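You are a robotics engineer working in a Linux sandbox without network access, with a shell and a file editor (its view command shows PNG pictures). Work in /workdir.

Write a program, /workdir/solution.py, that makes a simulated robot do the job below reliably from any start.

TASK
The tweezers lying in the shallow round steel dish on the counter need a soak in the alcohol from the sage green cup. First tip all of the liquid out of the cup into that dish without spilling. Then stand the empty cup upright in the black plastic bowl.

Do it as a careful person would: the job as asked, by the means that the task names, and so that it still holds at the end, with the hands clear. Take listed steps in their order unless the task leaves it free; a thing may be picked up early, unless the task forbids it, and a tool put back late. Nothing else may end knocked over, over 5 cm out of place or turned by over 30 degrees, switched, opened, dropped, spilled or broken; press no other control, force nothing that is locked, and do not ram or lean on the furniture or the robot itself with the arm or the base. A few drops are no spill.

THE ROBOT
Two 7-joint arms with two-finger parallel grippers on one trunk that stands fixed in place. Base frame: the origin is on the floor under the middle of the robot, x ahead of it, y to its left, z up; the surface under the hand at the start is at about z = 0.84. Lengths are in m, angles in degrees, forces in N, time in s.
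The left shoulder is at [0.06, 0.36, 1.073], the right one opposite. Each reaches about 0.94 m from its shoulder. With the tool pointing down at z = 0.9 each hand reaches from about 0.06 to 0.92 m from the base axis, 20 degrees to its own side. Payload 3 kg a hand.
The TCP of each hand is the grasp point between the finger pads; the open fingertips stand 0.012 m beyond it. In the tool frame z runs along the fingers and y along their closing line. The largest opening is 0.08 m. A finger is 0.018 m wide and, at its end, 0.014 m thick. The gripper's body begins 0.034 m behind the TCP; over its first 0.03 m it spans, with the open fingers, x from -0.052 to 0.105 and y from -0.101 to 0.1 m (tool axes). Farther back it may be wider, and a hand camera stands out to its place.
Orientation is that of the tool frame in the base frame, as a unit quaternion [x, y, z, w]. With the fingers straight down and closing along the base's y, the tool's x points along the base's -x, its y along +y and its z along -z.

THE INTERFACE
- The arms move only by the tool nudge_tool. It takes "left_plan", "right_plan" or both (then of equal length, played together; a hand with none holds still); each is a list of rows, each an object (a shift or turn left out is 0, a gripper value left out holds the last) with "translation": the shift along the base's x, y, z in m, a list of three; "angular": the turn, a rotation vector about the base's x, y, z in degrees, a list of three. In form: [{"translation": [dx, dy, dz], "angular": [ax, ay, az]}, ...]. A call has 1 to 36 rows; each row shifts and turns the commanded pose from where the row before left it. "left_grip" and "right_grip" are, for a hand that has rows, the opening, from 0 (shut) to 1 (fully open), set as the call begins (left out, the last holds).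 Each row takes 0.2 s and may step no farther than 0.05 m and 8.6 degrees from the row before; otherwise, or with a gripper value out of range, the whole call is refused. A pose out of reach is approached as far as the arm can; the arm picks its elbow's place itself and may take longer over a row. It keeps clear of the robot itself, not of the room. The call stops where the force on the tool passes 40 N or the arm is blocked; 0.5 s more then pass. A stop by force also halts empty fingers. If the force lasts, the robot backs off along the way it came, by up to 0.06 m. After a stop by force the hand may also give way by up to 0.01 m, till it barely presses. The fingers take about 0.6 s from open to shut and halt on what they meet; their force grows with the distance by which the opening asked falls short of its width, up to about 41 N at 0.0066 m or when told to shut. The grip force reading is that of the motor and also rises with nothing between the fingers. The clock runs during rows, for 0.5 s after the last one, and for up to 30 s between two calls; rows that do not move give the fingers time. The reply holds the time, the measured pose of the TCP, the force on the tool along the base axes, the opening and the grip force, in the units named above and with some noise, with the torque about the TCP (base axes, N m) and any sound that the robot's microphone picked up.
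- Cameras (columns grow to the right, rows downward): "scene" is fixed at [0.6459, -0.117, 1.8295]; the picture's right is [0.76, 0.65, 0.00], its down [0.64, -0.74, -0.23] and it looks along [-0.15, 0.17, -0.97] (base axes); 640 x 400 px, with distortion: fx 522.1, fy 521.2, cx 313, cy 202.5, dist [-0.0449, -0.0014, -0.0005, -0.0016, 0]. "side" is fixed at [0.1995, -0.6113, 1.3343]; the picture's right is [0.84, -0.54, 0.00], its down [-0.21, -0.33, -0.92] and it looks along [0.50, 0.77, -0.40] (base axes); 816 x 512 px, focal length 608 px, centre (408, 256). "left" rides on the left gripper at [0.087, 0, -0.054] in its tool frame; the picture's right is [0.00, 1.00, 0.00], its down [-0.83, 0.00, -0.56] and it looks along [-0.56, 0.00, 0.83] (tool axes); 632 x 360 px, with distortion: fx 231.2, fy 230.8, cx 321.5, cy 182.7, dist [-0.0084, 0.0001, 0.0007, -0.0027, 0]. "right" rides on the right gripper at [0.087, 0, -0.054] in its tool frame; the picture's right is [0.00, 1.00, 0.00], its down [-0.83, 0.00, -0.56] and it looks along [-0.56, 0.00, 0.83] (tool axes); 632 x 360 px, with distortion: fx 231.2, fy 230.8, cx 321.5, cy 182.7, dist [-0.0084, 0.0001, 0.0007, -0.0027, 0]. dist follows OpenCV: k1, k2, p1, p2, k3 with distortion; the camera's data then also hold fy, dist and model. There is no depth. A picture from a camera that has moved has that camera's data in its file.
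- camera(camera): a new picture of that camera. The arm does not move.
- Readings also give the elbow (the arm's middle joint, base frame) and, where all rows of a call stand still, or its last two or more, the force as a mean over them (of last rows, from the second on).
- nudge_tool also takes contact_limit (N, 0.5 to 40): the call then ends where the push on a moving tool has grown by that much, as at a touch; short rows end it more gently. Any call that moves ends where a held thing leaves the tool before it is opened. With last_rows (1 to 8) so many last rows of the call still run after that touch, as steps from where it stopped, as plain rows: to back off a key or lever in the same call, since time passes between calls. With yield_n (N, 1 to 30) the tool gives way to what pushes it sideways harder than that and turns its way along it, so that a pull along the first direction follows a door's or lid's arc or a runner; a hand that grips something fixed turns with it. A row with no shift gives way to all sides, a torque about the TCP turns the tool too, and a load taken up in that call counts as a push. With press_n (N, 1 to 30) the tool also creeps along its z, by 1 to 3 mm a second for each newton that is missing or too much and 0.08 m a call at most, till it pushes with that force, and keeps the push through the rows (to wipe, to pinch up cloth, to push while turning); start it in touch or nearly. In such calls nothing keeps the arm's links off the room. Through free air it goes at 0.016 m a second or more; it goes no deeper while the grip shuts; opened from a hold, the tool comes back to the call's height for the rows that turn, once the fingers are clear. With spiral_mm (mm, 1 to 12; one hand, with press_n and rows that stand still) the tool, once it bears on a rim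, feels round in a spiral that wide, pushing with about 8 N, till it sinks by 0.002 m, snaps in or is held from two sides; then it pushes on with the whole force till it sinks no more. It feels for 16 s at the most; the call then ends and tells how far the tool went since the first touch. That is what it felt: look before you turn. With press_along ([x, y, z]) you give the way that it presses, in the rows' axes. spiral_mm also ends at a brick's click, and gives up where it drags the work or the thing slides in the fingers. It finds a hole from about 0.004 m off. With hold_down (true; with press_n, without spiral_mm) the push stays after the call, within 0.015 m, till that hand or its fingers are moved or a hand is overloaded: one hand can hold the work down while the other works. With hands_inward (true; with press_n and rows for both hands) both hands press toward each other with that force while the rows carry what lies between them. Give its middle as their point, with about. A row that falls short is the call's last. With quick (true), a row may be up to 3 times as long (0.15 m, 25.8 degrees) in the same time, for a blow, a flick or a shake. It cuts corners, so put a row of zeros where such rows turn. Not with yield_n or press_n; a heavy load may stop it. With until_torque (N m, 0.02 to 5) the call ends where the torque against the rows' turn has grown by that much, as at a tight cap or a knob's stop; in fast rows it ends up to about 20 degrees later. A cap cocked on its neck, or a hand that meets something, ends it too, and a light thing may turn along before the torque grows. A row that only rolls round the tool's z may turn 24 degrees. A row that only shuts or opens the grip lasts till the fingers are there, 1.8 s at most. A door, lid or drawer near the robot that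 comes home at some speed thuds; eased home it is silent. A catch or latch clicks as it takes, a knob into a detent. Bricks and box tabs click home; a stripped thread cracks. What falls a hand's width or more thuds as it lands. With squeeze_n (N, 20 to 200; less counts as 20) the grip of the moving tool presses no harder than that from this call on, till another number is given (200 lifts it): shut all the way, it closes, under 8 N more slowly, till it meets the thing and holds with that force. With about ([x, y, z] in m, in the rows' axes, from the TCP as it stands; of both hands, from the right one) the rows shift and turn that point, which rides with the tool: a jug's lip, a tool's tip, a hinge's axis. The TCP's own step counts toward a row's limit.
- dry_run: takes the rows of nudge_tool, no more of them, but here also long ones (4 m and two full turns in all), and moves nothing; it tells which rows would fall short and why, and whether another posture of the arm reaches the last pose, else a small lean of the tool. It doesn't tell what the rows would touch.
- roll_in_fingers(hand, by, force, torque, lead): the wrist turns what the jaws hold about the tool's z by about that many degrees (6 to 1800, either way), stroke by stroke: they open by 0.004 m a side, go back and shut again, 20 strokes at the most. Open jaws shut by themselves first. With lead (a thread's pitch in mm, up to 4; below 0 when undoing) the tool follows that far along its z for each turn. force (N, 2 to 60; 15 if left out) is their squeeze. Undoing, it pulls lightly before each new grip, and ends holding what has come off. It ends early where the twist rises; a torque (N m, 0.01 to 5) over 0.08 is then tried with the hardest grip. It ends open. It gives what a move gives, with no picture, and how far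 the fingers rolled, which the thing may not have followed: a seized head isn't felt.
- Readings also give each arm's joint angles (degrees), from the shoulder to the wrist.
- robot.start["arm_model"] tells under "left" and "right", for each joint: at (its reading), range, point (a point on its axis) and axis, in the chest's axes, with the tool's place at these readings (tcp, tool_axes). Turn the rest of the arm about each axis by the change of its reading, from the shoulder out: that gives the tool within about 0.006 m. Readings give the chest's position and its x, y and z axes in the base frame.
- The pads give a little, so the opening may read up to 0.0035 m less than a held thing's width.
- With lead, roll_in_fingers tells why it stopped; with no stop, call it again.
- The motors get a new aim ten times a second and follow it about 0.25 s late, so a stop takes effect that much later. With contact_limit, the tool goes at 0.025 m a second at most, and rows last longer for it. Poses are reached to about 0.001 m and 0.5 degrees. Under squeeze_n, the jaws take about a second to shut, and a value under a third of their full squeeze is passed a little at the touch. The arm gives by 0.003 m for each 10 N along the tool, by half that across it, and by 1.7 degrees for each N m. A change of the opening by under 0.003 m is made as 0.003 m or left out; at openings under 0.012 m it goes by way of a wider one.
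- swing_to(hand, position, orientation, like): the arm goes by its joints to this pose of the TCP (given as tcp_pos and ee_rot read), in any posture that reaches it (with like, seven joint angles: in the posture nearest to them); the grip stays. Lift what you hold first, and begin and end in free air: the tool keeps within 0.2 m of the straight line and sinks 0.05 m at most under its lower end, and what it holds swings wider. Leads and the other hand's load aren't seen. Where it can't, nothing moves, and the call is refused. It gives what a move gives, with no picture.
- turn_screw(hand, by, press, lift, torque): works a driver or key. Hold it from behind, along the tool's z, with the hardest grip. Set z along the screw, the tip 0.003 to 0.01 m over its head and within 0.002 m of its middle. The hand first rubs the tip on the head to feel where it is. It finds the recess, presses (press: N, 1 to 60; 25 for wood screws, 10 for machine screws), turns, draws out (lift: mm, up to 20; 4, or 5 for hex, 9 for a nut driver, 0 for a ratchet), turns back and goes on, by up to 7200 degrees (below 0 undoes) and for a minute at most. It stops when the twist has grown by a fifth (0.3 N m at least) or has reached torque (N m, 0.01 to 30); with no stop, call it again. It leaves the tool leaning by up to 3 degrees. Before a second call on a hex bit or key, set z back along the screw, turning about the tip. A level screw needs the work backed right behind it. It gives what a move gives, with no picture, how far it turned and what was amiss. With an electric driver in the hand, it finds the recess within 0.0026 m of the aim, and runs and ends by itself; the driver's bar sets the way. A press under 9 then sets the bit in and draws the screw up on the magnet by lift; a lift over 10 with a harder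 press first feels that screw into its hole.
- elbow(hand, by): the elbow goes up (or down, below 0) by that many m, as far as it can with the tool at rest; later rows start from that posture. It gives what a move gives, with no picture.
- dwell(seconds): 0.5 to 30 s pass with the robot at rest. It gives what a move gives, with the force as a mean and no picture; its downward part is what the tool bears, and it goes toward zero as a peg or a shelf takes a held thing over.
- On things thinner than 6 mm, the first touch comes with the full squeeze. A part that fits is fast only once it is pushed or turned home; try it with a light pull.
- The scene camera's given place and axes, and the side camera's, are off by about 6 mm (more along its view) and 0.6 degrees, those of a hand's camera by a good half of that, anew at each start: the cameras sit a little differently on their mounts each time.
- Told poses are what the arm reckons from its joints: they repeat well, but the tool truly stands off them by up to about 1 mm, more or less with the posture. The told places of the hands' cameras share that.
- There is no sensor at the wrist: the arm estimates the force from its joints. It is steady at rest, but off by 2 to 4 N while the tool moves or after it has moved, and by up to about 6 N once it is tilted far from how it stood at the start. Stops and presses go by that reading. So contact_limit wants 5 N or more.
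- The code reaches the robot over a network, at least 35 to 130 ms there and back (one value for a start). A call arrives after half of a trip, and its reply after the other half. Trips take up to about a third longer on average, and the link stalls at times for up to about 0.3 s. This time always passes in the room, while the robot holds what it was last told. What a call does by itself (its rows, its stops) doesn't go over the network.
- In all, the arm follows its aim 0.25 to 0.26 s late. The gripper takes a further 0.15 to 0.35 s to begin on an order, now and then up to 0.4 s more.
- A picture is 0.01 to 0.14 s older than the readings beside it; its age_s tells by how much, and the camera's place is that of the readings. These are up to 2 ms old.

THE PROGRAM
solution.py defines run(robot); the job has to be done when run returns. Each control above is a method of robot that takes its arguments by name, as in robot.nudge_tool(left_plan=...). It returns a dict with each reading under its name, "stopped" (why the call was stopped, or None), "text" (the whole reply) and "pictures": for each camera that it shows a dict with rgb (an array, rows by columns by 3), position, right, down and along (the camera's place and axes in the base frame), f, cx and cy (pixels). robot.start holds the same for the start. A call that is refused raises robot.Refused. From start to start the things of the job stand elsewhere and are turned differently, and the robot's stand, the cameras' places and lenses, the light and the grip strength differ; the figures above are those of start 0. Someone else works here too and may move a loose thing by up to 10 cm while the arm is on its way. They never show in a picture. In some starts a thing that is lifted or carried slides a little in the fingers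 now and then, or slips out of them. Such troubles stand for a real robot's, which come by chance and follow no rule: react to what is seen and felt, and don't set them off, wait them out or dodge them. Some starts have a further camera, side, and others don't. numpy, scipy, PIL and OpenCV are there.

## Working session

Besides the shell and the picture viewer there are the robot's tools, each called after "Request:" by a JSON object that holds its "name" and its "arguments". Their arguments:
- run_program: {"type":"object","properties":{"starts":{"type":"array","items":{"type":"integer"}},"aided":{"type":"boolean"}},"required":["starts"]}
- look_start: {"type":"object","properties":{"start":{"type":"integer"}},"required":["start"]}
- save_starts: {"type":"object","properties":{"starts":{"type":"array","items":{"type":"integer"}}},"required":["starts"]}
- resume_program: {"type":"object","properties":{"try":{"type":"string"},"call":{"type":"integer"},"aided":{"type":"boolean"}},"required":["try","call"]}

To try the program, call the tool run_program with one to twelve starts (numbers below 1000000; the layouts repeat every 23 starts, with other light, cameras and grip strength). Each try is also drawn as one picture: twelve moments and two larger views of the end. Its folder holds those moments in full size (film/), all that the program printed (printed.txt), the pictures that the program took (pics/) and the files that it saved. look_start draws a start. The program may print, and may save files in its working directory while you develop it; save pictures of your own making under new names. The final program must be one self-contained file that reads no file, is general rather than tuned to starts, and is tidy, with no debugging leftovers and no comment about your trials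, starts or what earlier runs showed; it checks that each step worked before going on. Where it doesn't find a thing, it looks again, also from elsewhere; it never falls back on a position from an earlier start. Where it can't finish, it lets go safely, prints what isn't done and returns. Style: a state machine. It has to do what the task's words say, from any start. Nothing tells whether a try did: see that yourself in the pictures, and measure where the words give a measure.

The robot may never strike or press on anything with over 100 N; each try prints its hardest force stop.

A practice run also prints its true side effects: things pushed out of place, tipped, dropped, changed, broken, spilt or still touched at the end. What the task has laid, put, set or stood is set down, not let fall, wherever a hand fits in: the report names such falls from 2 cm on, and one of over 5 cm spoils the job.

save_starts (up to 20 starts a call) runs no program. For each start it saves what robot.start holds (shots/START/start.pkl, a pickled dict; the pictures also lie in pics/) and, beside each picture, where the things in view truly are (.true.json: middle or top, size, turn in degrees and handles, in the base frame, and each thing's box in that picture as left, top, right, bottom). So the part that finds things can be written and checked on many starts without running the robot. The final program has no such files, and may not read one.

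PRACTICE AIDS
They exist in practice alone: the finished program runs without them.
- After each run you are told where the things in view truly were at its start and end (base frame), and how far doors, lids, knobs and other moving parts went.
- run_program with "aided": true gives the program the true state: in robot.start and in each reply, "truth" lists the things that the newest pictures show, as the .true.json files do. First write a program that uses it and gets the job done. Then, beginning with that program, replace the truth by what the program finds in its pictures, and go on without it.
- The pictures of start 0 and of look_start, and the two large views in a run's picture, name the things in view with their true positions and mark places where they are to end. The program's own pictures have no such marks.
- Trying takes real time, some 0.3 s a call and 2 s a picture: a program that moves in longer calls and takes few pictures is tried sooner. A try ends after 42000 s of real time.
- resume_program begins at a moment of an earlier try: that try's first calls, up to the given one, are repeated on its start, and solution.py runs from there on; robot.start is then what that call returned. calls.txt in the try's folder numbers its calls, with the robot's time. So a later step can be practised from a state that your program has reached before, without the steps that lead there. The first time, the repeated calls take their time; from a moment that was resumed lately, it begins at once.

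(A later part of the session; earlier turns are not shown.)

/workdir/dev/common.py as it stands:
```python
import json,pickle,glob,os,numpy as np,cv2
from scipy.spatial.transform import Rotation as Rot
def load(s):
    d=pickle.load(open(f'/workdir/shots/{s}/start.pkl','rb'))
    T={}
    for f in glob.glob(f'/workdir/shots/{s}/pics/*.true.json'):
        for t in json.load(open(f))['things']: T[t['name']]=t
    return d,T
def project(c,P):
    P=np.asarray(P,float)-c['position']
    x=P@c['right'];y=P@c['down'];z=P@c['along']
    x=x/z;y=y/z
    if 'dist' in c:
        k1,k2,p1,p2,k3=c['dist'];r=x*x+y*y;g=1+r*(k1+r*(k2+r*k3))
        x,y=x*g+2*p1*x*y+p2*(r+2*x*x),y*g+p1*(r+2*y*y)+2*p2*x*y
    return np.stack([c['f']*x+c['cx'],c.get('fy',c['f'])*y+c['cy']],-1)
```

View /workdir/runs/003_start0/film.png

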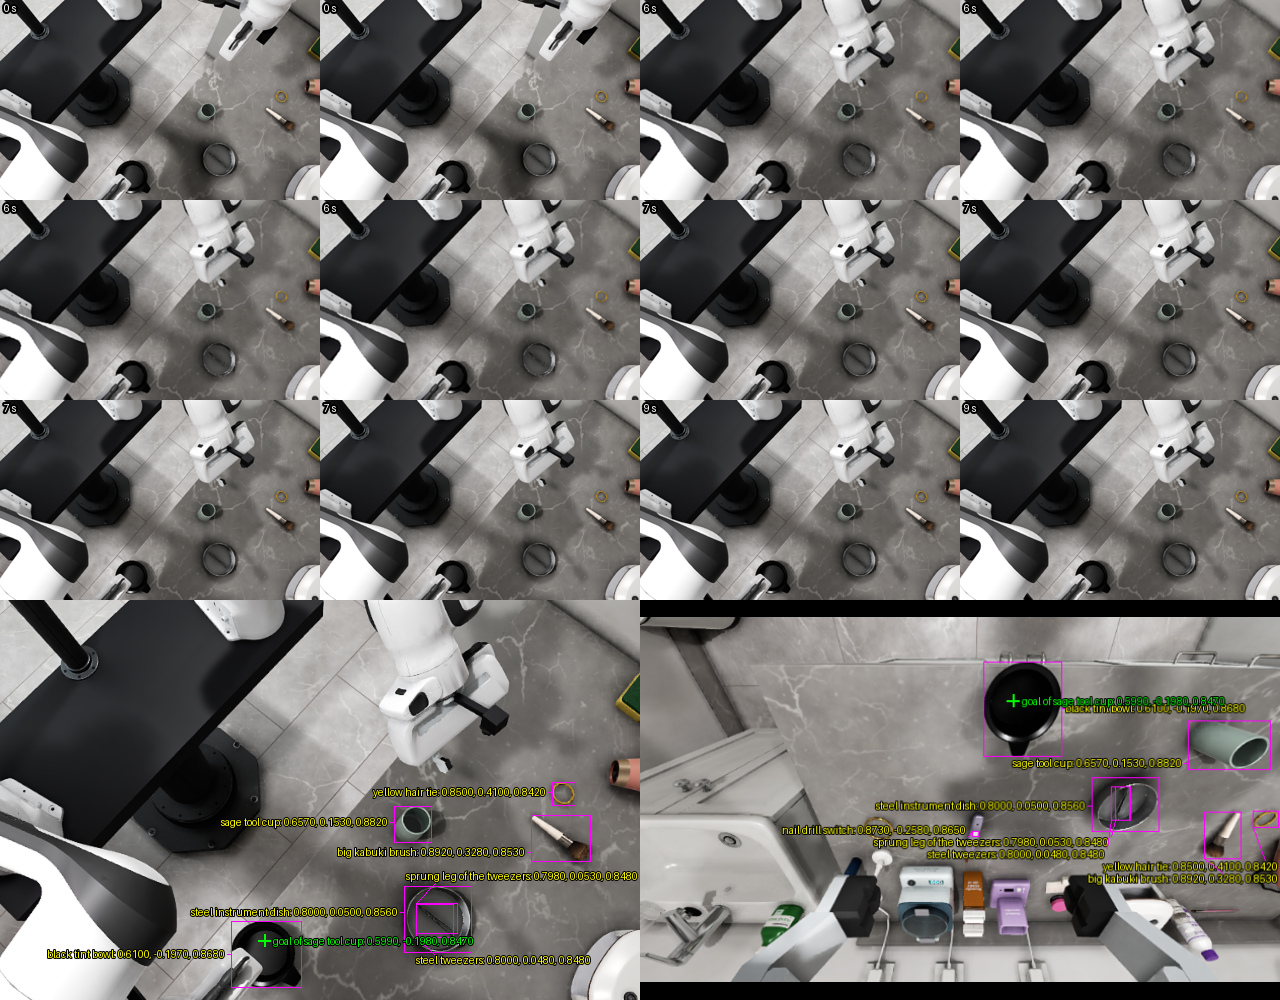

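```bash
cd /workdir; cat > dev/reach.py <<'E'
from common import *
for s in range(23):
    d,T=load(s)
    b=T['black tint bowl']; y=np.radians(b['yaw']); B=np.array(b['centre'][:2])-0.0115*np.array([np.cos(y),np.sin(y)])
    P=[np.r_[T['sage tool cup']['centre'][:2],0.908],np.r_[T['steel instrument dish']['centre'][:2],0.93],np.r_[B,0.915]]
    print(s,[np.round([np.linalg.norm(p-[0.06,sg*0.36,1.073]) for p in P],3) for sg in (1,-1)], np.round([np.linalg.norm((P[i]-P[j])[:2]) for i,j in((0,1),(0,2),(1,2))],3))
E
cd dev; python3 reach.py; cd ..
cat > solution.py <<'E'
import numpy as np, pickle
from scipy.spatial.transform import Rotation as Rot
UP=np.array([0,0,1.]); TOP=0.84
def unit(v): return v/np.linalg.norm(v)
def orient(u,heading):
    f=unit(np.array([0,0,1.])-u[2]*u); h=np.radians(heading); F=np.array([np.cos(h),np.sin(h),0])
    return np.column_stack([F,np.cross(UP,F),UP])@np.array([f,np.cross(u,f),u])
def ease(n):
    t=np.arange(1,n+1)/n; return t*t*(3-2*t)
def box(x,y,z): return [(a,b,c) for a in np.linspace(*x) for b in np.linspace(*y) for c in np.linspace(*z)]
HAND=np.array(box((-.022,.022,2),(-.102,.102,11),(-.034,-.034,1))+box((-.033,.033,2),(-.104,.104,11),(-.1,-.1,1))+box((-.052,-.052,1),(-.02,.02,3),(-.085,-.043,2))+box((.07,.106,2),(-.014,.014,2),(-.075,-.038,2))+box((-.01,.01,2),(-.041,.041,2),(.012,.012,1))+box((-.011,.011,2),(-.054,.054,2),(-.02,-.02,1)))
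class J:
    def __init__(s,robot): s.r=robot; s.st=dict(robot.start); s.h='left'; s.log=[]
    def pose(s): return np.array(s.st[s.h+'_tcp_pos']),Rot.from_quat(s.st[s.h+'_ee_rot']).as_matrix()
    def play(s,poses,tag,**kw):
        p,R=s.pose(); rows=[]
        for q,Q in poses:
            rows.append({'translation':[float(v) for v in q-p],'angular':[float(v) for v in Rot.from_matrix(Q@R.T).as_rotvec(degrees=True)]}); p,R=q,Q
        for i in range(0,len(rows),36):
            r=s.r.nudge_tool(**{s.h+'_plan':rows[i:i+36]},**kw); s.st.update(r)
        a,A=s.pose()
        print(tag,r['time'],r['stopped'],a,'err',np.round((a-p)*1000,1),round(np.degrees(Rot.from_matrix(A@R.T).magnitude()),1),r[s.h+'_joint angles'],r[s.h+'_finger_gap'],r[s.h+'_grasp_force'],r[s.h+'_wrist_force'],{k:v for k,v in r.items() if not k.startswith(('left','right','chest')) and k not in('text','truth','pictures','time','stopped')})
        return r
    def go(s,q,Q,tag,v=0.15,w=30,**kw):
        p,R=s.pose(); rv=Rot.from_matrix(Q@R.T).as_rotvec()
        n=int(np.ceil(max(np.linalg.norm(q-p)/v,np.degrees(np.linalg.norm(rv))/w)*1.5/0.2))+1
        return s.play([(p+t*(q-p),Rot.from_rotvec(t*rv).as_matrix()@R) for t in ease(n)],tag,**kw)
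    def look(s,*cams):
        for c in cams:
            r=s.r.camera(camera=c)
        for t in r.get('truth',[]):
            if 'cup' in t['name'] or 'dish' in t['name']: print('   ',t)
def run(robot):
    j=J(robot); T={t['name']:t for t in robot.start['truth']}
    cup=np.array(T['sage tool cup']['centre'][:2]); dish=np.array(T['steel instrument dish']['centre'][:2])
    b=T['black tint bowl']; y=np.radians(b['yaw']); bowl=np.array(b['centre'][:2])-0.0115*np.array([np.cos(y),np.sin(y)])
    sh=np.array([0.06,0.36])
    def head(P,m=35):
        d=P-sh; return np.degrees(np.arctan2(d[1],d[0]))-np.interp(np.linalg.norm(d),[0.7,0.9],[m,0])
    ph=np.radians(50); a=np.array([np.sin(ph),0,-np.cos(ph)]); f=np.array([np.cos(ph),0,np.sin(ph)])
    c=0.017*a+0.002*f
    R=orient(a,head(cup)); g=np.r_[cup,TOP+0.085]-R@c
    p0,R0=j.pose()
    j.go(p0,Rot.from_euler('z',-100,degrees=True).as_matrix()@R0,'turn',w=40)
    j.go(g+0.12*UP,R,'above',w=40); j.look('left','scene')
    j.go(g+0.035*UP,R,'near'); j.look('left')
    j.go(g,R,'down',contact_limit=8); j.look('left','side')
    j.play([(g,R)]*5,'shut',left_grip=0.0); j.look('left')
    j.go(g+0.012*UP,R,'lift',v=0.04); j.look('left')
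    j.go(g+0.075*UP,R,'lift',v=0.08); j.look('left','right','scene')
    psi=np.radians(30); d=np.cos(psi)*f+np.sin(psi)*np.cross(a,f); lip=c+0.025*d
    ang=np.linspace(0,2*np.pi,16,endpoint=False); ring=0.026*(np.outer(np.cos(ang),f)+np.outer(np.sin(ang),np.cross(a,f)))
    pts=np.vstack([HAND]+[c+ring-h*a for h in np.linspace(0,0.085,9)])
    H=head(dish,30)
    def pour(th):
        t=np.radians(th); u=np.cos(t)*a-np.sin(t)*d; Q=orient(u,H); D=Q@(np.sin(t)*a+np.cos(t)*d)
        L=dish-0.012*D[:2]; W=(pts-lip)@Q.T; xy=W[:,:2]+L
        fl=TOP+np.maximum.reduce([np.full(len(W),0.025),np.interp(np.linalg.norm(xy-dish,axis=1),[0.065,0.085],[0.032,0]),np.interp(np.linalg.norm(xy-bowl,axis=1),[0.085,0.12],[0.057,0])])
        z=(fl+0.012-W[:,2]).max()
        return np.r_[L,z]-Q@lip,Q
    for th in range(0,121,10): p,Q=pour(th); print(th,np.round(p+Q@lip,3),np.round(p,3))
    p,Q=pour(0)
    j.go(np.r_[p[:2],g[2]+0.075],Q,'carry',v=0.1); j.look('left','right','scene')
    j.go(p,Q,'lower',v=0.05)
    for t0,t1 in [(0,15),(15,30),(30,45),(45,60),(60,75),(75,90),(90,100),(100,110)]:
        j.play([pour(t0+(t1-t0)*t) for t in ease(12)],f'pour{t1}'); j.look('left','side')
    j.play([pour(110)]*10,'hold'); j.look('left','side')
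    j.play([pour(110*(1-t)) for t in ease(34)],'back'); j.look('left')
    p,Q=j.pose(); j.go(np.r_[p[:2],g[2]+0.08],Q,'up')
    R=orient(a,head(bowl)); e=np.r_[bowl,TOP+0.007+0.085]-R@c
    j.go(np.r_[e[:2],g[2]+0.08],R,'tobowl'); j.look('left','right','scene')
    j.go(e+0.01*UP,R,'in',v=0.08); j.look('left')
    j.go(e-0.006*UP,R,'touch',v=0.015,contact_limit=6); j.look('left','side')
    p,Q=j.pose(); j.play([(p,Q)]*4,'open',left_grip=0.85)
    j.go(p+0.12*UP,Q,'away'); j.look('left','right','scene','side')
E
```

```text
0 [array([0.653, 0.815, 0.791]), array([0.804, 0.858, 0.584])] [0.176 0.355 0.319]
1 [array([0.944, 0.815, 0.783]), array([1.073, 0.858, 0.6  ])] [0.216 0.509 0.295]
2 [array([0.706, 0.861, 0.875]), array([0.745, 0.901, 0.726])] [0.183 0.218 0.242]
3 [array([0.682, 0.861, 0.837]), array([0.845, 0.901, 0.702])] [0.198 0.318 0.24 ]
4 [array([0.662, 0.835, 0.889]), array([0.746, 0.835, 0.596])] [0.182 0.384 0.346]
5 [array([0.657, 0.797, 0.684]), array([0.847, 0.883, 0.686])] [0.159 0.203 0.204]
6 [array([0.828, 0.835, 0.754]), array([0.929, 0.835, 0.607])] [0.129 0.351 0.241]
7 [array([0.904, 0.861, 0.823]), array([1.066, 0.901, 0.715])] [0.192 0.404 0.214]
8 [array([0.903, 0.815, 0.889]), array([1.049, 0.858, 0.664])] [0.198 0.501 0.312]
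9 [array([0.677, 0.835, 0.854]), array([0.67 , 0.835, 0.606])] [0.195 0.247 0.301]
10 [array([0.692, 0.815, 0.734]), array([0.891, 0.858, 0.621])] [0.188 0.345 0.251]
11 [array([0.681, 0.815, 0.86 ]), array([0.973, 0.858, 0.662])] [0.297 0.547 0.284]
12 [array([0.631, 0.797, 0.645]), array([0.85 , 0.883, 0.734])] [0.192 0.144 0.179]
13 [array([0.693, 0.815, 0.853]), array([0.747, 0.858, 0.616])] [0.14  0.296 0.331]
14 [array([0.653, 0.797, 0.717]), array([0.883, 0.883, 0.692])] [0.188 0.273 0.199]
15 [array([0.839, 0.815, 0.823]), array([0.969, 0.858, 0.628])] [0.127 0.418 0.291]
16 [array([0.557, 0.815, 0.888]), array([0.86 , 0.858, 0.59 ])] [0.327 0.606 0.396]
17 [array([0.642, 0.815, 0.94 ]), array([0.766, 0.858, 0.685])] [0.181 0.419 0.347]
18 [array([0.773, 0.815, 0.903]), array([0.915, 0.858, 0.586])] [0.116 0.521 0.417]
19 [array([0.596, 0.835, 0.733]), array([0.899, 0.835, 0.626])] [0.357 0.415 0.217]
20 [array([0.609, 0.797, 0.845]), array([0.795, 0.883, 0.678])] [0.2   0.367 0.297]
21 [array([0.739, 0.835, 0.945]), array([0.91 , 0.835, 0.62 ])] [0.2   0.559 0.38 ]
22 [array([0.645, 0.815, 0.795]), array([0.94 , 0.858, 0.659])] [0.298 0.461 0.234]
```

Request:
{"name": "run_program", "arguments": {"starts": [0], "aided": true}}

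```text
start 0: the program crashed; ended at 59 s after 50 calls; force stops 0; side effects: tool cup tipped; tool cup is still touched; picture: runs/004_start0/film.png
truly, at the start (base frame, m): sage tool cup middle [0.657, 0.153, 0.882], turned 169.0 degrees; steel instrument dish middle [0.8, 0.05, 0.856], turned 0.0 degrees; black tint bowl middle [0.61, -0.197, 0.868], turned 3.0 degrees; nail drill switch middle [0.873, -0.258, 0.865], slid to 0.0 (shut 0.0, open 0.012)
truly, at the end (base frame, m): sage tool cup middle [0.819, 0.012, 0.963], turned 83.0 degrees; steel instrument dish middle [0.8, 0.05, 0.856], turned 0.0 degrees; black tint bowl middle [0.61, -0.197, 0.868], turned 3.0 degrees; steel tweezers middle [0.8, 0.048, 0.848], turned 0.0 degrees; sprung leg of the tweezers middle [0.798, 0.053, 0.848], turned to 0.0 degrees (shut 0.0, open 5.0); nail swatch plate middle [1.085, -0.001, 0.848], turned -84.0 degrees; nail drill switch middle [0.873, -0.258, 0.865], slid to 0.0 (shut 0.0, open 0.012); cordless nail drill middle [0.905, -0.264, 0.851], turned -100.0 degrees; wax heater switch middle [1.075, -0.135, 0.867], slid to 0.0 (shut 0.0, open 0.012); one-minute key middle [1.117, 0.141, 0.936], slid to -0.0 (shut 0.0, open 0.002); big kabuki brush middle [0.892, 0.328, 0.853], turned -90.0 degrees; half-minute key middle [1.117, 0.209, 0.936], slid to -0.0 (shut 0.0, open 0.002); nail gel pot lid middle [1.16, 0.0, 0.86], turned -90.0 degrees; pink nail gel pot middle [1.16, 0.0, 0.85], turned -90.0 degrees; lilac wax heater middle [1.115, -0.155, 0.893], turned -90.0 degrees; white nail lamp middle [1.145, 0.175, 0.887], turned -90.0 degrees
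truly, parts that move: nail drill switch slides from 0 (shut) to 12 (open) mm: 0 at the start, 0 to 0 on the way, 0 at the end; sprung leg of the tweezers turns from 0 (shut) to 5 (open) degrees: 0 at the start, 0 to 0 on the way, 0 at the end; top counter drawer slides from 0 (shut) to 380 (open) mm: 0 at the start, 0 to 0 on the way, 0 at the end; one-minute key slides from 0 (shut) to 2 (open) mm: -0 at the start, -0 to -0 on the way, -0 at the end; wax heater switch slides from 0 (shut) to 12 (open) mm: 0 at the start, 0 to 0 on the way, 0 at the end; half-minute key slides from 0 (shut) to 2 (open) mm: -0 at the start, -0 to -0 on the way, -0 at the end
2 [161.1, -69.2, -124.9, 79.8, -86.4, 15.9, -10.3] 0.0515 41.0 [0.7, 2.2, -0.9] {}
    {'name': 'sage tool cup', 'centre': [0.82, 0.001, 0.917], 'size': [0.052, 0.052, 0.085], 'yaw': 22.0, 'tilt': 90, 'foot_top_z': [0.886, 0.948]}
    {'name': 'steel instrument dish', 'centre': [0.8, 0.05, 0.856], 'size': [0.116, 0.113, 0.032], 'yaw': 0.0, 'tilt': 0, 'foot_top_z': [0.84, 0.872]}
pour100 51.7 None [0.8089 0.0277 0.9347] err [-0.6 -0.1 -0.8] 0.4 [157.3, -73.4, -119.8, 79.0, -108.3, 12.0, 11.1] 0.0515 41.0 [-0.4, 2.5, 0.1] {}
    {'name': 'sage tool cup', 'centre': [0.821, 0.006, 0.938], 'size': [0.052, 0.052, 0.085], 'yaw': 62.0, 'tilt': 100, 'foot_top_z': [0.9, 0.976]}
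    {'name': 'steel instrument dish', 'centre': [0.8, 0.05, 0.856], 'size': [0.116, 0.113, 0.032], 'yaw': 0.0, 'tilt': 0, 'foot_top_z': [0.84, 0.872]}
pour110 55.2 None [0.8088 0.0329 0.9557] err [0.9 0.  0.1] 0.3 [152.5, -81.5, -109.8, 78.3, -130.0, 11.1, 25.5] 0.0515 40.7 [-0.7, 1.9, -2.5] {}
    {'name': 'sage tool cup', 'centre': [0.821, 0.012, 0.963], 'size': [0.052, 0.052, 0.085], 'yaw': 83.0, 'tilt': 110, 'foot_top_z': [0.919, 1.006]}
    {'name': 'steel instrument dish', 'centre': [0.8, 0.05, 0.856], 'size': [0.116, 0.113, 0.032], 'yaw': 0.0, 'tilt': 0, 'foot_top_z': [0.84, 0.872]}
hold 58.1 None [0.8072 0.0326 0.9565] err [-0.7 -0.3  0.9] 0.3 [152.2, -81.4, -109.7, 78.8, -130.4, 11.3, 25.8] 0.0515 40.6 [-0.8, 3.8, -2.3] {}
    {'name': 'sage tool cup', 'centre': [0.819, 0.012, 0.963], 'size': [0.052, 0.052, 0.085], 'yaw': 83.0, 'tilt': 110, 'foot_top_z': [0.919, 1.007]}
    {'name': 'steel instrument dish', 'centre': [0.8, 0.05, 0.856], 'size': [0.116, 0.113, 0.032], 'yaw': 0.0, 'tilt': 0, 'foot_top_z': [0.84, 0.872]}
Traceback (most recent call last):
  File "solution.py", line 68, in run
    j.play([pour(110*(1-t)) for t in ease(34)],'back'); j.look('left')
    ~~~~~~^^^^^^^^^^^^^^^^^^^^^^^^^^^^^^^^^^^^^^^^^^^^
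  File "solution.py", line 20, in play
    r=s.r.nudge_tool(**{s.h+'_plan':rows[i:i+36]},**kw); s.st.update(r)
Refused: row 16 steps farther than a row can; nothing moved
```

```bash
cd /workdir; grep -v "^    {" runs/004_start0/printed.txt | cut -c1-260; grep "sage" runs/004_start0/printed.txt | head -9; ls runs/004_start0/pics | grep png | tr '\n' ' '
```

```text
turn 4.6 None [0.6042 0.269  1.2378] err [ 0.3  0.4 -0.1] 0.2 [4.8, -1.3, 4.6, 95.5, 0.1, 86.0, -90.6] 0.08 0.1 [-0.8, 0.1, 0.5] {}
above 12.9 None [0.6556 0.1546 1.0276] err [-0.2 -0.  -0.4] 0.2 [115.4, -59.8, -99.0, 125.6, -68.7, 16.3, -180.2] 0.08 0.0 [-1.6, 2.5, -1.0] {}
near 15.0 None [0.6564 0.1541 0.9425] err [ 0.6 -0.5 -0.5] 0.4 [123.0, -60.8, -112.6, 122.9, -79.3, 6.9, -174.1] 0.08 0.0 [0.5, 2.6, -0.4] {}
down 17.1 None [0.6548 0.1549 0.9086] err [-1.   0.3  0.6] 0.2 [127.5, -60.2, -119.3, 120.5, -85.7, 1.8, -168.4] 0.08 0.2 [-0.7, 1.8, 0.6] {}
shut 19.0 None [0.6566 0.1544 0.9073] err [ 0.8 -0.2 -0.7] 0.1 [127.6, -60.6, -119.2, 120.3, -85.2, 2.2, -169.1] 0.0515 40.8 [-0.8, 0.7, -0.8] {}
lift 20.6 None [0.6558 0.155  0.921 ] err [-0.   0.4  1. ] 0.1 [125.7, -60.3, -116.8, 121.6, -82.8, 3.8, -171.1] 0.0515 40.8 [0.2, 0.6, -1.6] {}
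lift 22.8 None [0.6559 0.1539 0.983 ] err [ 0.1 -0.7  0. ] 0.1 [119.1, -60.0, -106.1, 124.7, -74.0, 11.3, -177.4] 0.0515 41.2 [-0.7, 2.6, -3.0] {}
0 [0.788 0.052 0.969] [0.762 0.056 0.952]
10 [0.788 0.05  0.968] [0.759 0.053 0.956]
20 [0.788 0.049 0.964] [0.757 0.046 0.957]
30 [0.789 0.046 0.958] [0.758 0.037 0.957]
40 [0.791 0.042 0.948] [0.765 0.024 0.952]
50 [0.794 0.039 0.932] [0.78  0.013 0.942]
60 [0.799 0.038 0.92 ] [0.794 0.01  0.935]
70 [0.801 0.038 0.907] [0.804 0.013 0.926]
80 [0.803 0.038 0.894] [0.808 0.018 0.918]
90 [0.804 0.039 0.891] [0.81  0.023 0.918]
100 [0.805 0.039 0.906] [0.809 0.028 0.936]
110 [0.806 0.039 0.925] [0.808 0.033 0.956]
120 [0.806 0.04  0.94 ] [0.806 0.038 0.972]
carry 26.3 None [0.7615 0.0565 0.9825] err [-0.2  0.5 -0.5] 0.1 [150.1, -56.6, -121.2, 96.3, -89.6, 13.4, -139.6] 0.0515 40.9 [0.3, 3.6, -1.7] {}
lower 28.6 None [0.762  0.0559 0.9525] err [ 0.3 -0.1  0.5] 0.2 [151.9, -58.9, -123.8, 94.6, -94.9, 12.0, -135.6] 0.0515 41.3 [0.3, 2.6, -1.6] {}
pour15 31.6 None [0.7578 0.0503 0.956 ] err [ 0.   0.4 -0.8] 0.6 [151.3, -58.7, -117.9, 95.5, -76.1, 27.4, -140.0] 0.0515 40.9 [-0.3, 2.8, -0.8] {}
pour30 35.0 None [0.7582 0.0364 0.9569] err [-0.2 -0.2  0.3] 0.2 [156.3, -58.7, -116.7, 89.4, -64.9, 41.7, -127.7] 0.0515 40.8 [0.4, 1.5, -0.8] {}
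pour45 38.3 None [0.7717 0.0183 0.9444] err [-0.2  0.8 -0.1] 0.4 [163.7, -60.6, -120.3, 80.6, -60.0, 47.2, -97.6] 0.0515 40.7 [-0.9, 1.8, -1.3] {}
pour60 41.6 None [0.7947 0.0103 0.9349] err [ 0.5 -0.   0.1] 0.3 [163.9, -68.5, -115.3, 74.9, -68.7, 47.6, -61.5] 0.0515 41.2 [0.5, 0.5, -2.3] {}
pour75 44.9 None [0.8061 0.0147 0.9211] err [-0.4 -0.5 -0.1] 0.4 [162.1, -69.4, -119.1, 78.0, -74.1, 33.3, -34.8] 0.0515 41.5 [-0.4, 0.0, -2.3] {}
pour90 48.2 None [0.8102 0.023  0.9186] err [0.3 0.3 0.6] 0.2 [161.1, -69.2, -124.9, 79.8, -86.4, 15.9, -10.3] 0.0515 41.0 [0.7, 2.2, -0.9] {}
pour100 51.7 None [0.8089 0.0277 0.9347] err [-0.6 -0.1 -0.8] 0.4 [157.3, -73.4, -119.8, 79.0, -108.3, 12.0, 11.1] 0.0515 41.0 [-0.4, 2.5, 0.1] {}
pour110 55.2 None [0.8088 0.0329 0.9557] err [0.9 0.  0.1] 0.3 [152.5, -81.5, -109.8, 78.3, -130.0, 11.1, 25.5] 0.0515 40.7 [-0.7, 1.9, -2.5] {}
hold 58.1 None [0.8072 0.0326 0.9565] err [-0.7 -0.3  0.9] 0.3 [152.2, -81.4, -109.7, 78.8, -130.4, 11.3, 25.8] 0.0515 40.6 [-0.8, 3.8, -2.3] {}
Traceback (most recent call last):
  File "solution.py", line 68, in run
    j.play([pour(110*(1-t)) for t in ease(34)],'back'); j.look('left')
    ~~~~~~^^^^^^^^^^^^^^^^^^^^^^^^^^^^^^^^^^^^^^^^^^^^
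  File "solution.py", line 20, in play
    r=s.r.nudge_tool(**{s.h+'_plan':rows[i:i+36]},**kw); s.st.update(r)
Refused: row 16 steps farther than a row can; nothing moved
    {'name': 'sage tool cup', 'centre': [0.657, 0.153, 0.882], 'size': [0.052, 0.052, 0.085], 'yaw': 169.0, 'tilt': 0, 'foot_top_z': [0.84, 0.925]}
    {'name': 'sage tool cup', 'centre': [0.657, 0.153, 0.882], 'size': [0.052, 0.052, 0.085], 'yaw': 169.0, 'tilt': 0, 'foot_top_z': [0.84, 0.925]}
    {'name': 'sage tool cup', 'centre': [0.657, 0.153, 0.882], 'size': [0.052, 0.052, 0.085], 'yaw': 169.0, 'tilt': 0, 'foot_top_z': [0.84, 0.925]}
    {'name': 'sage tool cup', 'centre': [0.658, 0.153, 0.883], 'size': [0.052, 0.052, 0.085], 'yaw': 169.0, 'tilt': 0, 'foot_top_z': [0.84, 0.925]}
    {'name': 'sage tool cup', 'centre': [0.657, 0.154, 0.896], 'size': [0.052, 0.052, 0.085], 'yaw': 169.0, 'tilt': 0, 'foot_top_z': [0.853, 0.939]}
    {'name': 'sage tool cup', 'centre': [0.657, 0.153, 0.958], 'size': [0.052, 0.052, 0.085], 'yaw': 169.0, 'tilt': 0, 'foot_top_z': [0.915, 1.001]}
    {'name': 'sage tool cup', 'centre': [0.763, 0.056, 0.958], 'size': [0.052, 0.052, 0.085], 'yaw': -174.0, 'tilt': 0, 'foot_top_z': [0.915, 1.0]}
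    {'name': 'sage tool cup', 'centre': [0.753, 0.049, 0.932], 'size': [0.052, 0.052, 0.085], 'yaw': -165.0, 'tilt': 15, 'foot_top_z': [0.883, 0.981]}
    {'name': 'sage tool cup', 'centre': [0.748, 0.033, 0.935], 'size': [0.052, 0.052, 0.085], 'yaw': -146.0, 'tilt': 30, 'foot_top_z': [0.882, 0.987]}
000_left.png 000_right.png 000_scene.png 000_side.png 004_left.png 005_scene.png 007_left.png 009_left.png 010_side.png 013_left.png 015_left.png 017_left.png 018_right.png 019_scene.png 021_left.png 022_right.png 023_scene.png 026_left.png 028_side.png 030_left.png 031_side.png 034_left.png 035_side.png 037_left.png 038_side.png 041_left.png 042_side.png 044_left.png 045_side.png 048_left.png 049_side.png 051_left.png 052_side.png 055_left.png 056_side.png 
```

View /workdir/runs/004_start0/film.png

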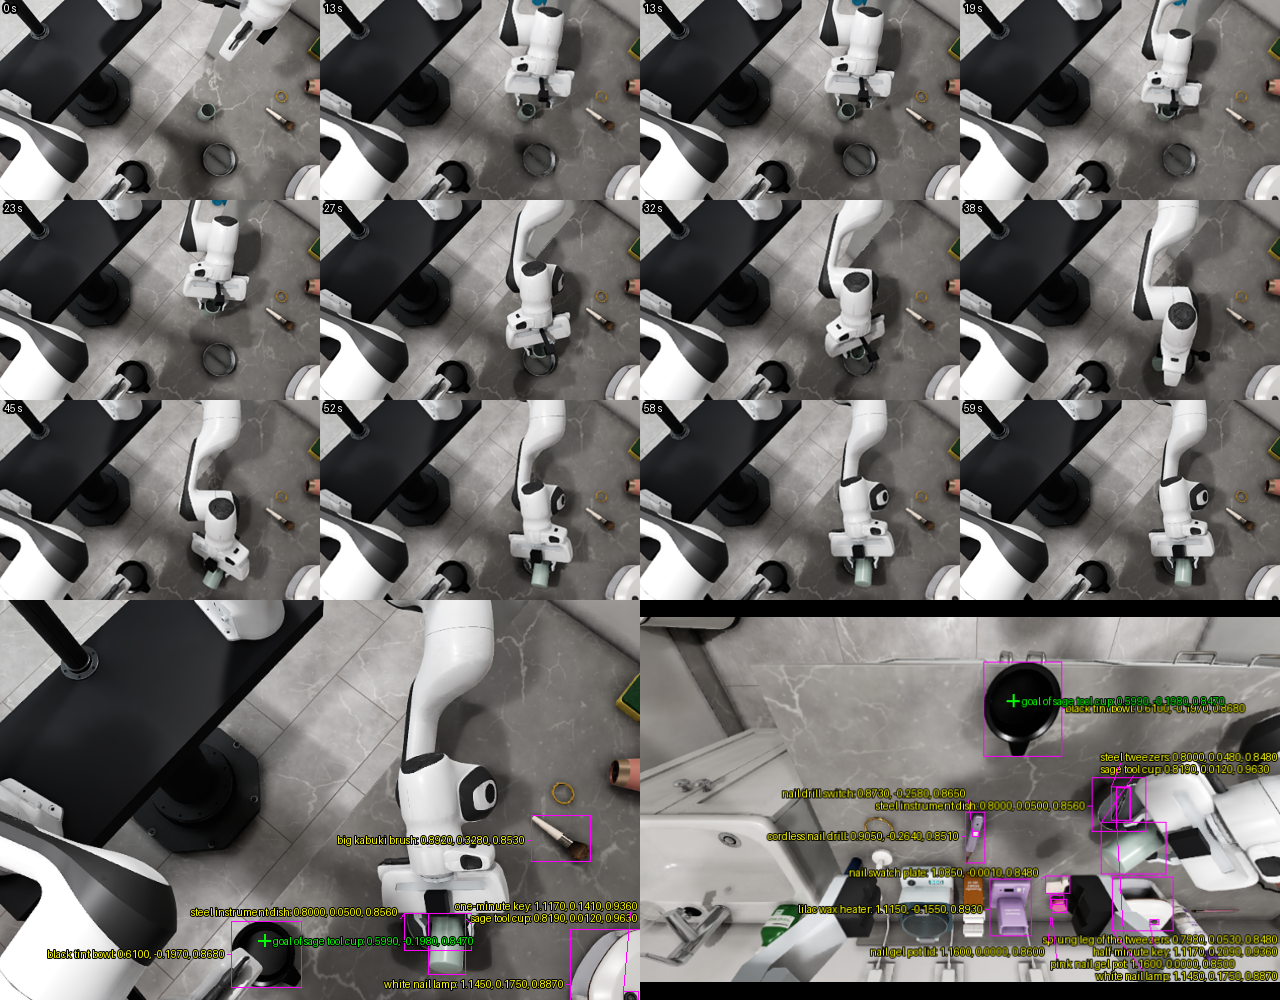

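```bash
cd /workdir; cat > dev/sheet.py <<'E'
import sys,glob,cv2,numpy as np,os
out=sys.argv[1]; cols=int(sys.argv[2]); fs=[f for a in sys.argv[3:] for f in sorted(glob.glob(a))]
ims=[]
for f in fs:
    im=cv2.imread(f); im=cv2.resize(im,(632,int(im.shape[0]*632/im.shape[1])),interpolation=cv2.INTER_AREA)
    cv2.putText(im,os.path.basename(f),(5,20),0,0.6,(0,255,255),2); ims.append(im)
H=max(i.shape[0] for i in ims); ims=[np.pad(i,((0,H-i.shape[0]),(0,0),(0,0))) for i in ims]
while len(ims)%cols: ims.append(ims[0]*0)
cv2.imwrite(out,np.vstack([np.hstack(ims[i:i+cols]) for i in range(0,len(ims),cols)]))
E
python3 dev/sheet.py dev/a.png 3 'runs/004_start0/pics/0[0-5][0-9]_left.png'; python3 dev/sheet.py dev/b.png 3 'runs/004_start0/pics/0[1-5][0-9]_side.png'
```

```text
(no output)
```

View /workdir/dev/a.png

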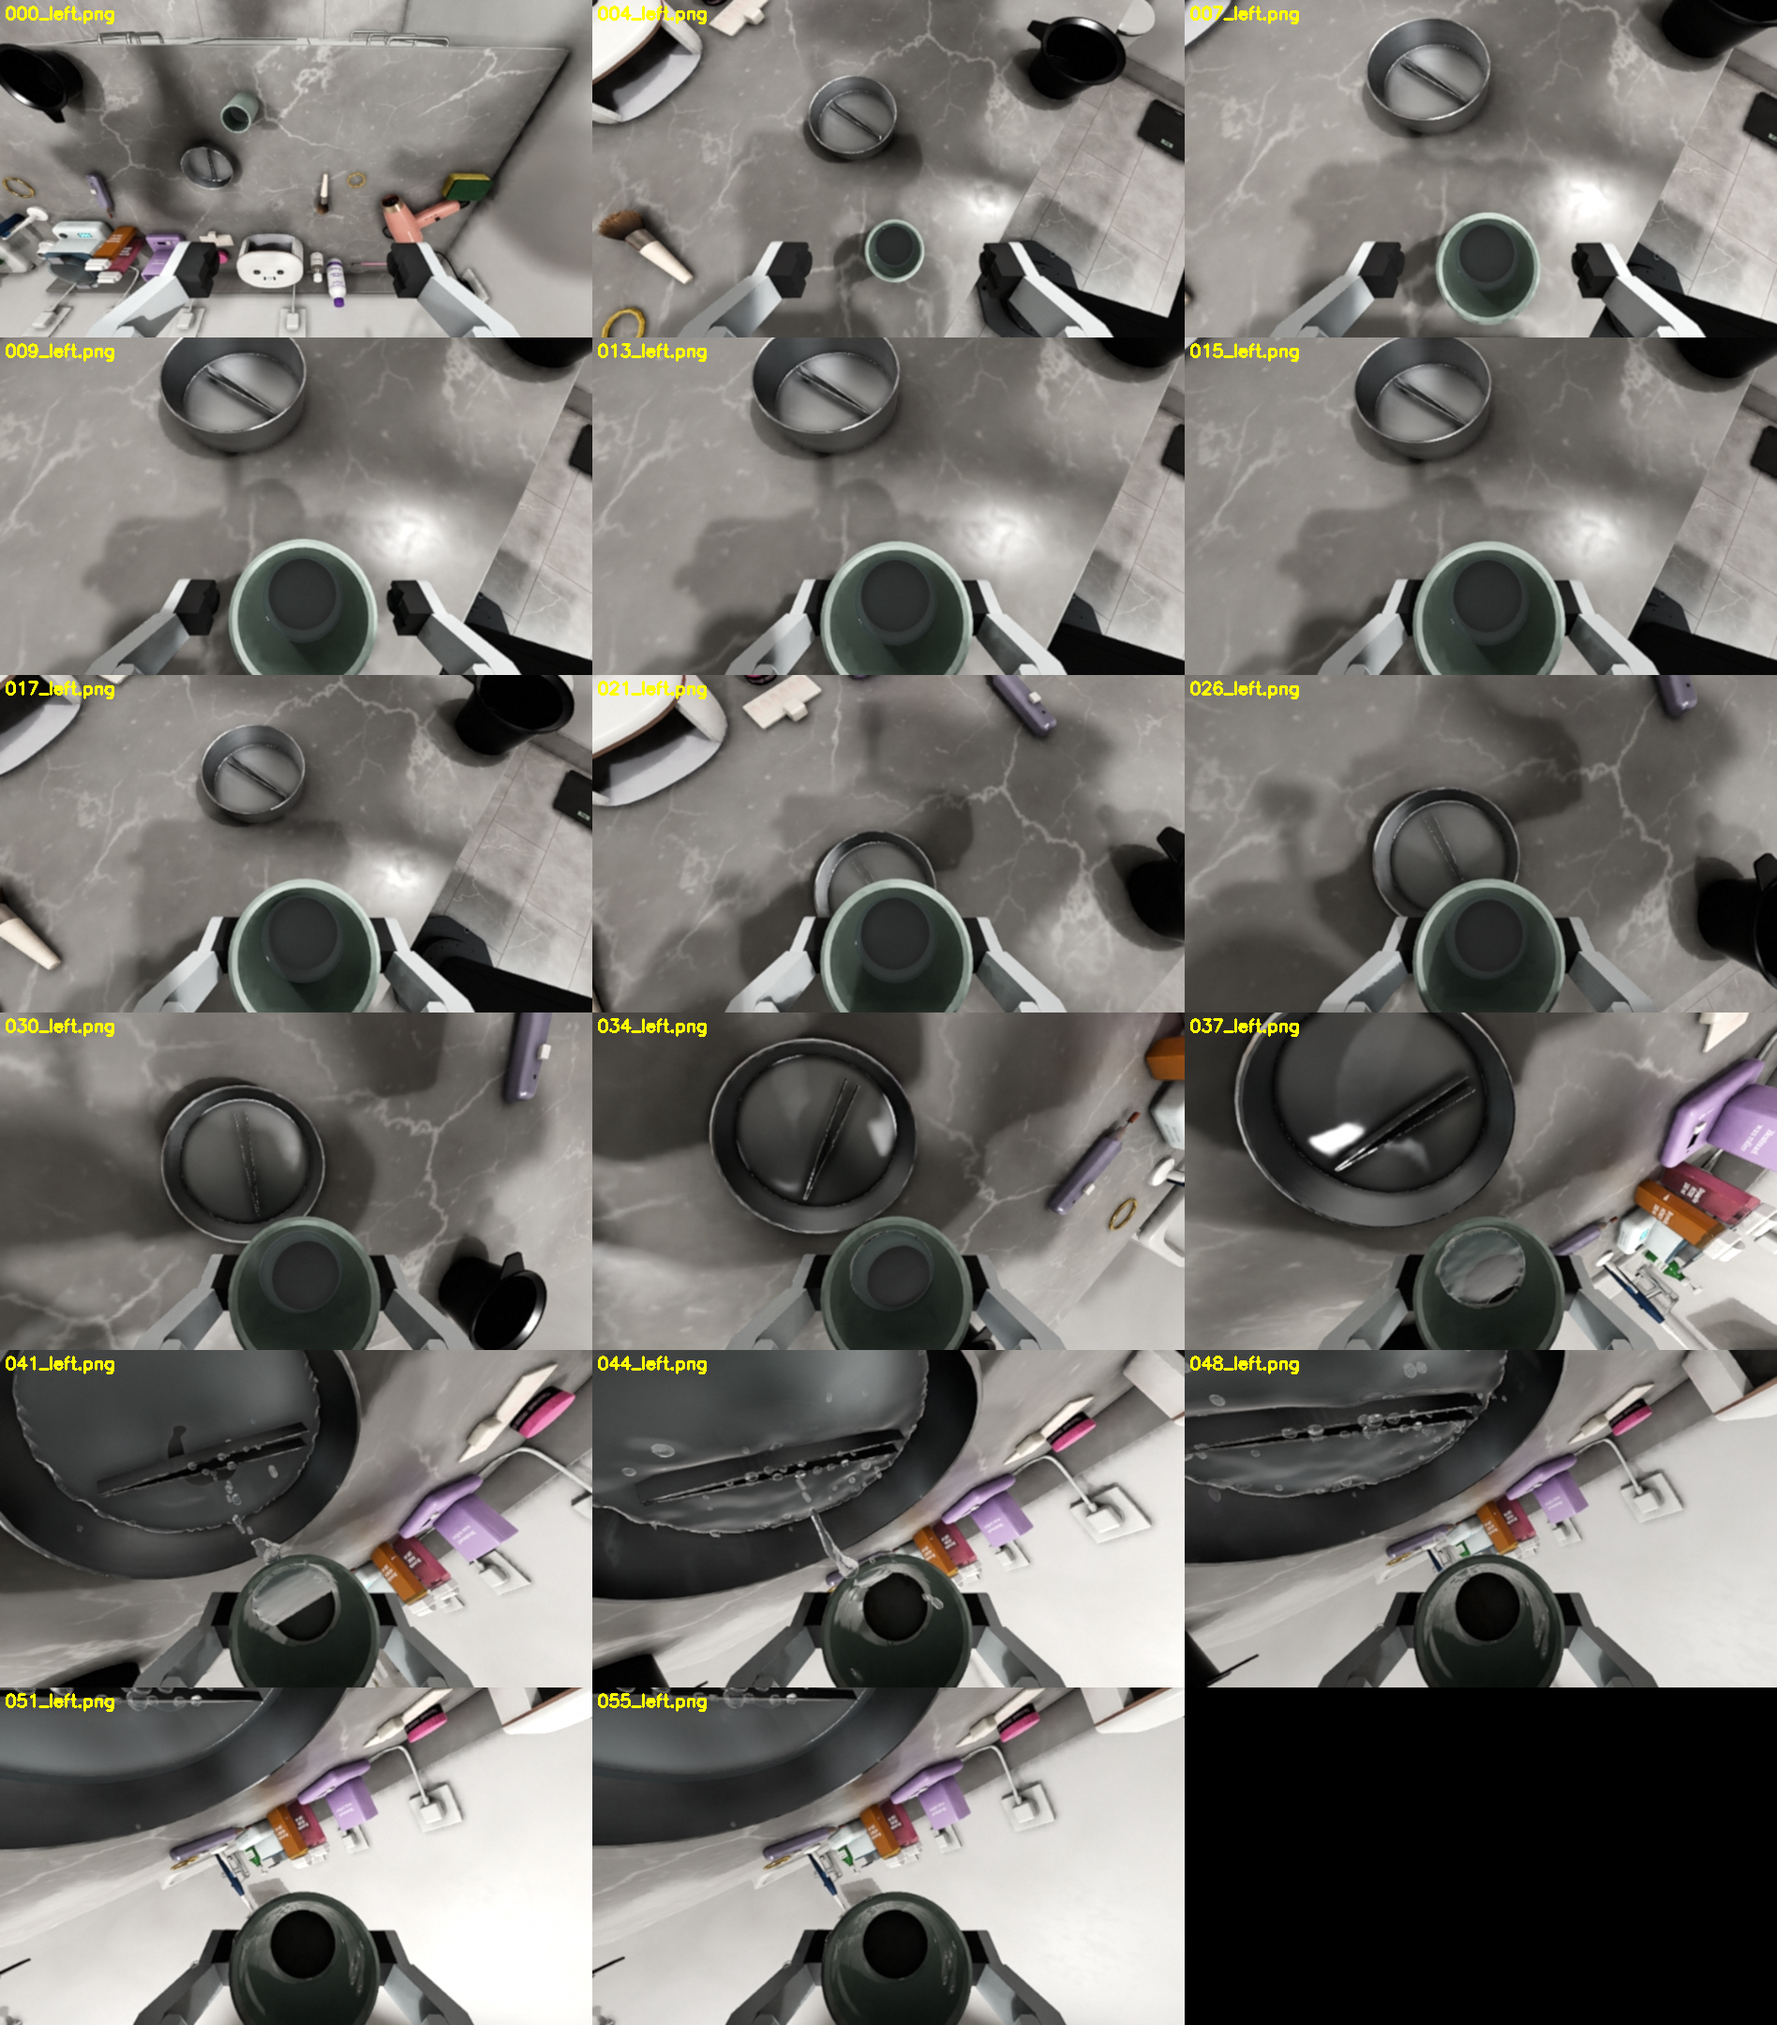

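View /workdir/dev/b.png

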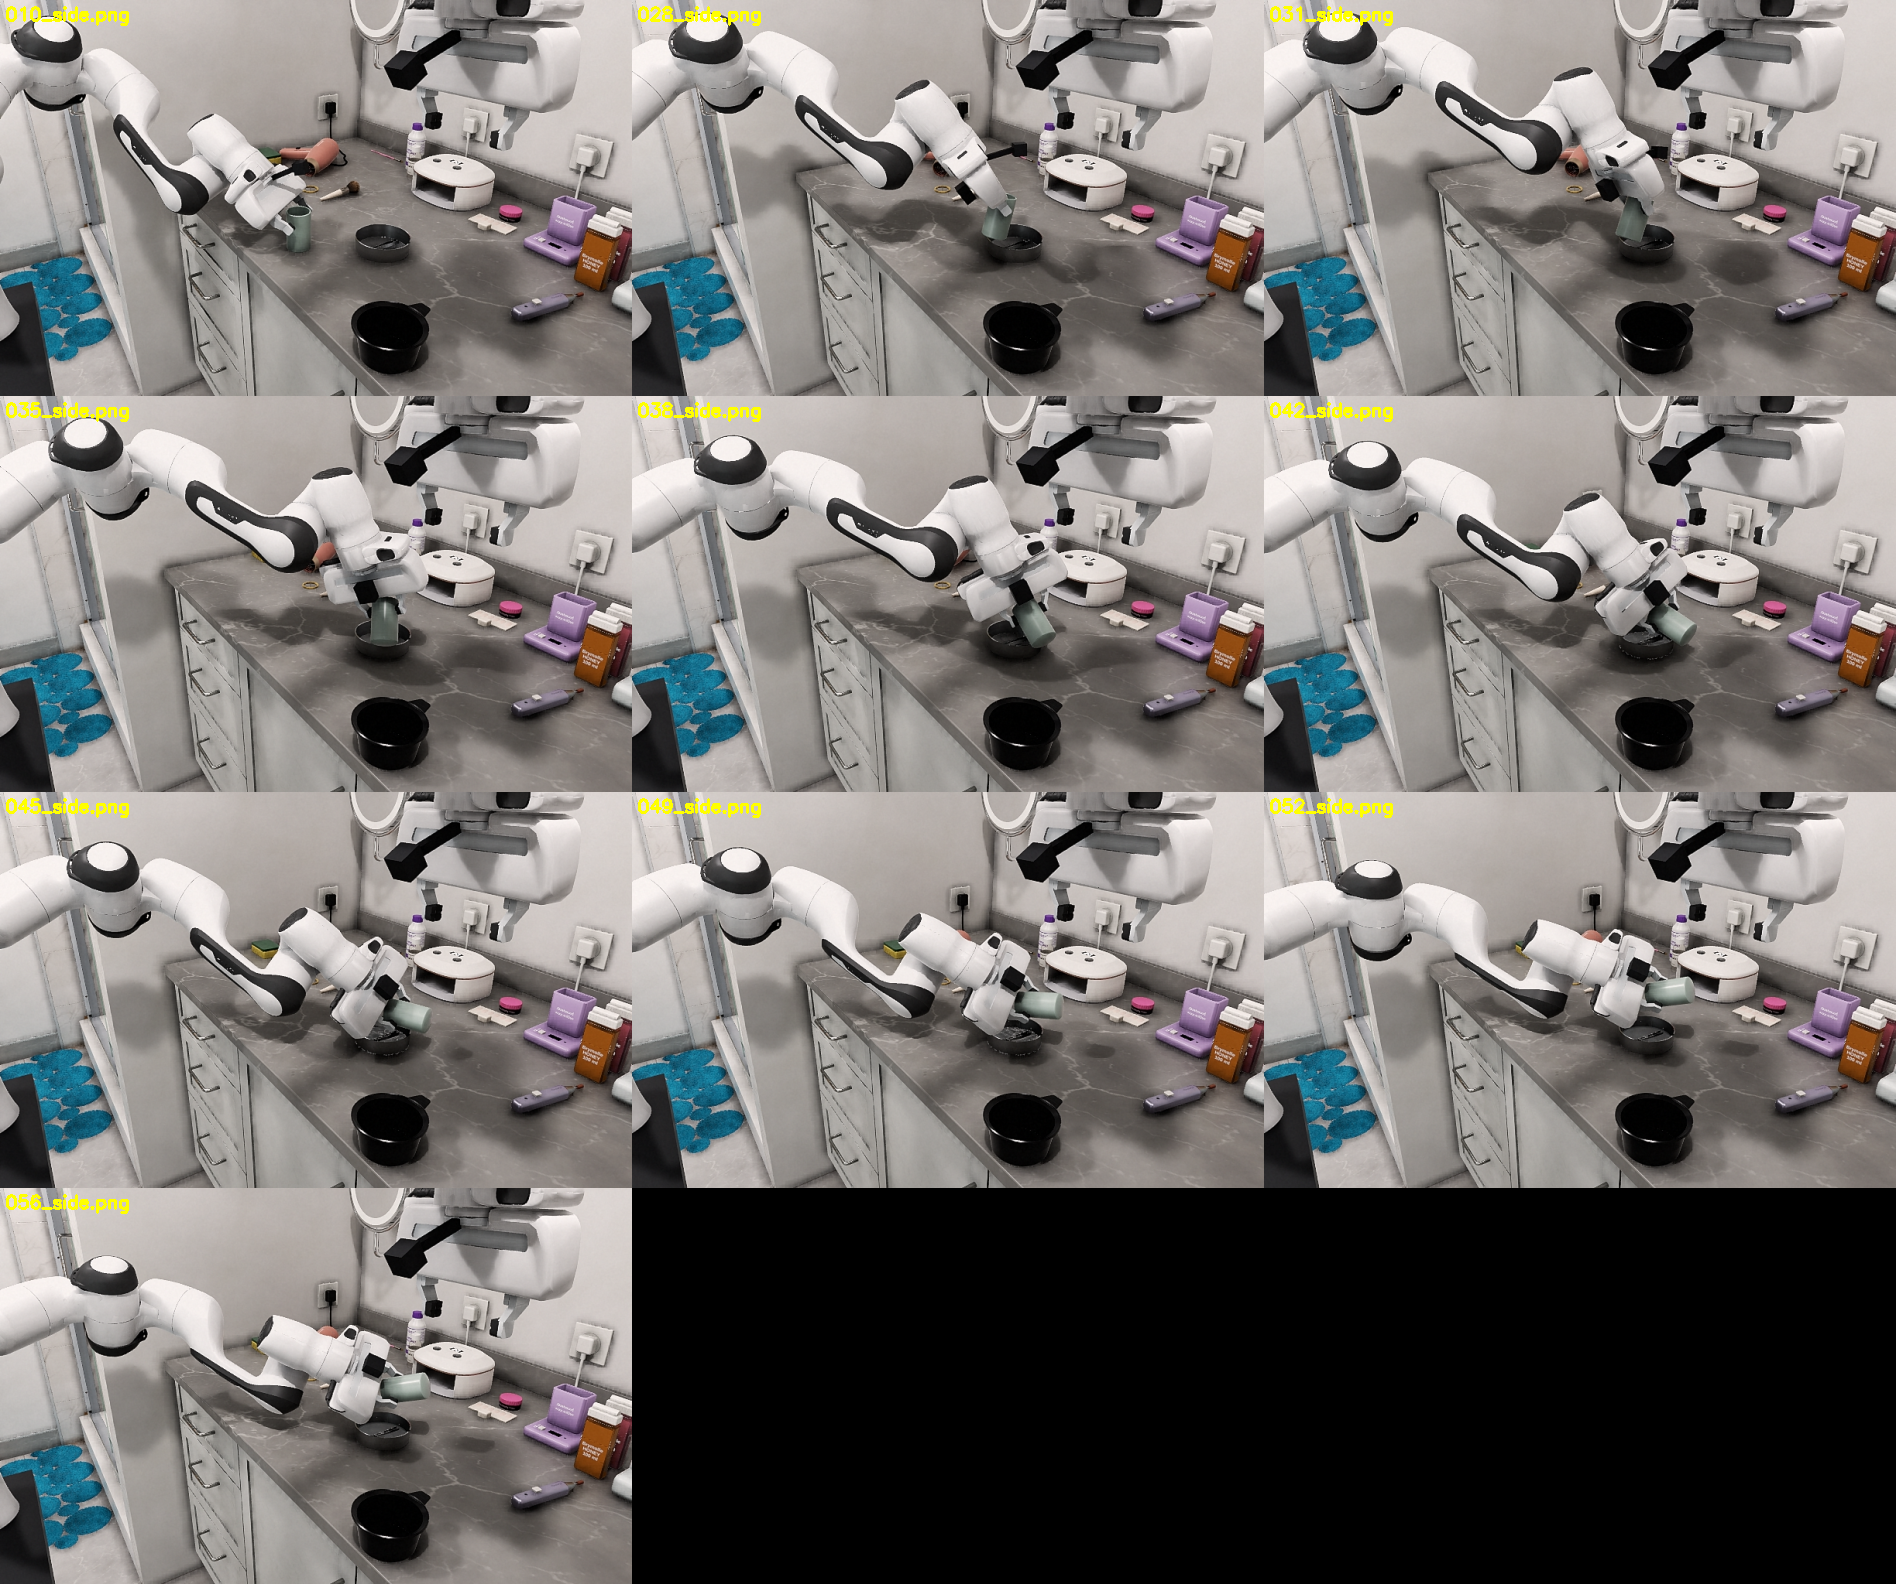

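```bash
cd /workdir; python3 - <<'E'
import cv2,numpy as np
ims=[]
for n in ('038','042','045','049','052','056'):
    im=cv2.imread(f'runs/004_start0/pics/{n}_side.png')[240:370,420:580]
    im=cv2.resize(im,None,fx=4,fy=4,interpolation=cv2.INTER_CUBIC); ims.append((255*(im/255)**0.7).astype('u1'))
cv2.imwrite('dev/a.png',np.vstack([np.hstack(ims[:3]),np.hstack(ims[3:])]))
E
```

```text
(no output)
```

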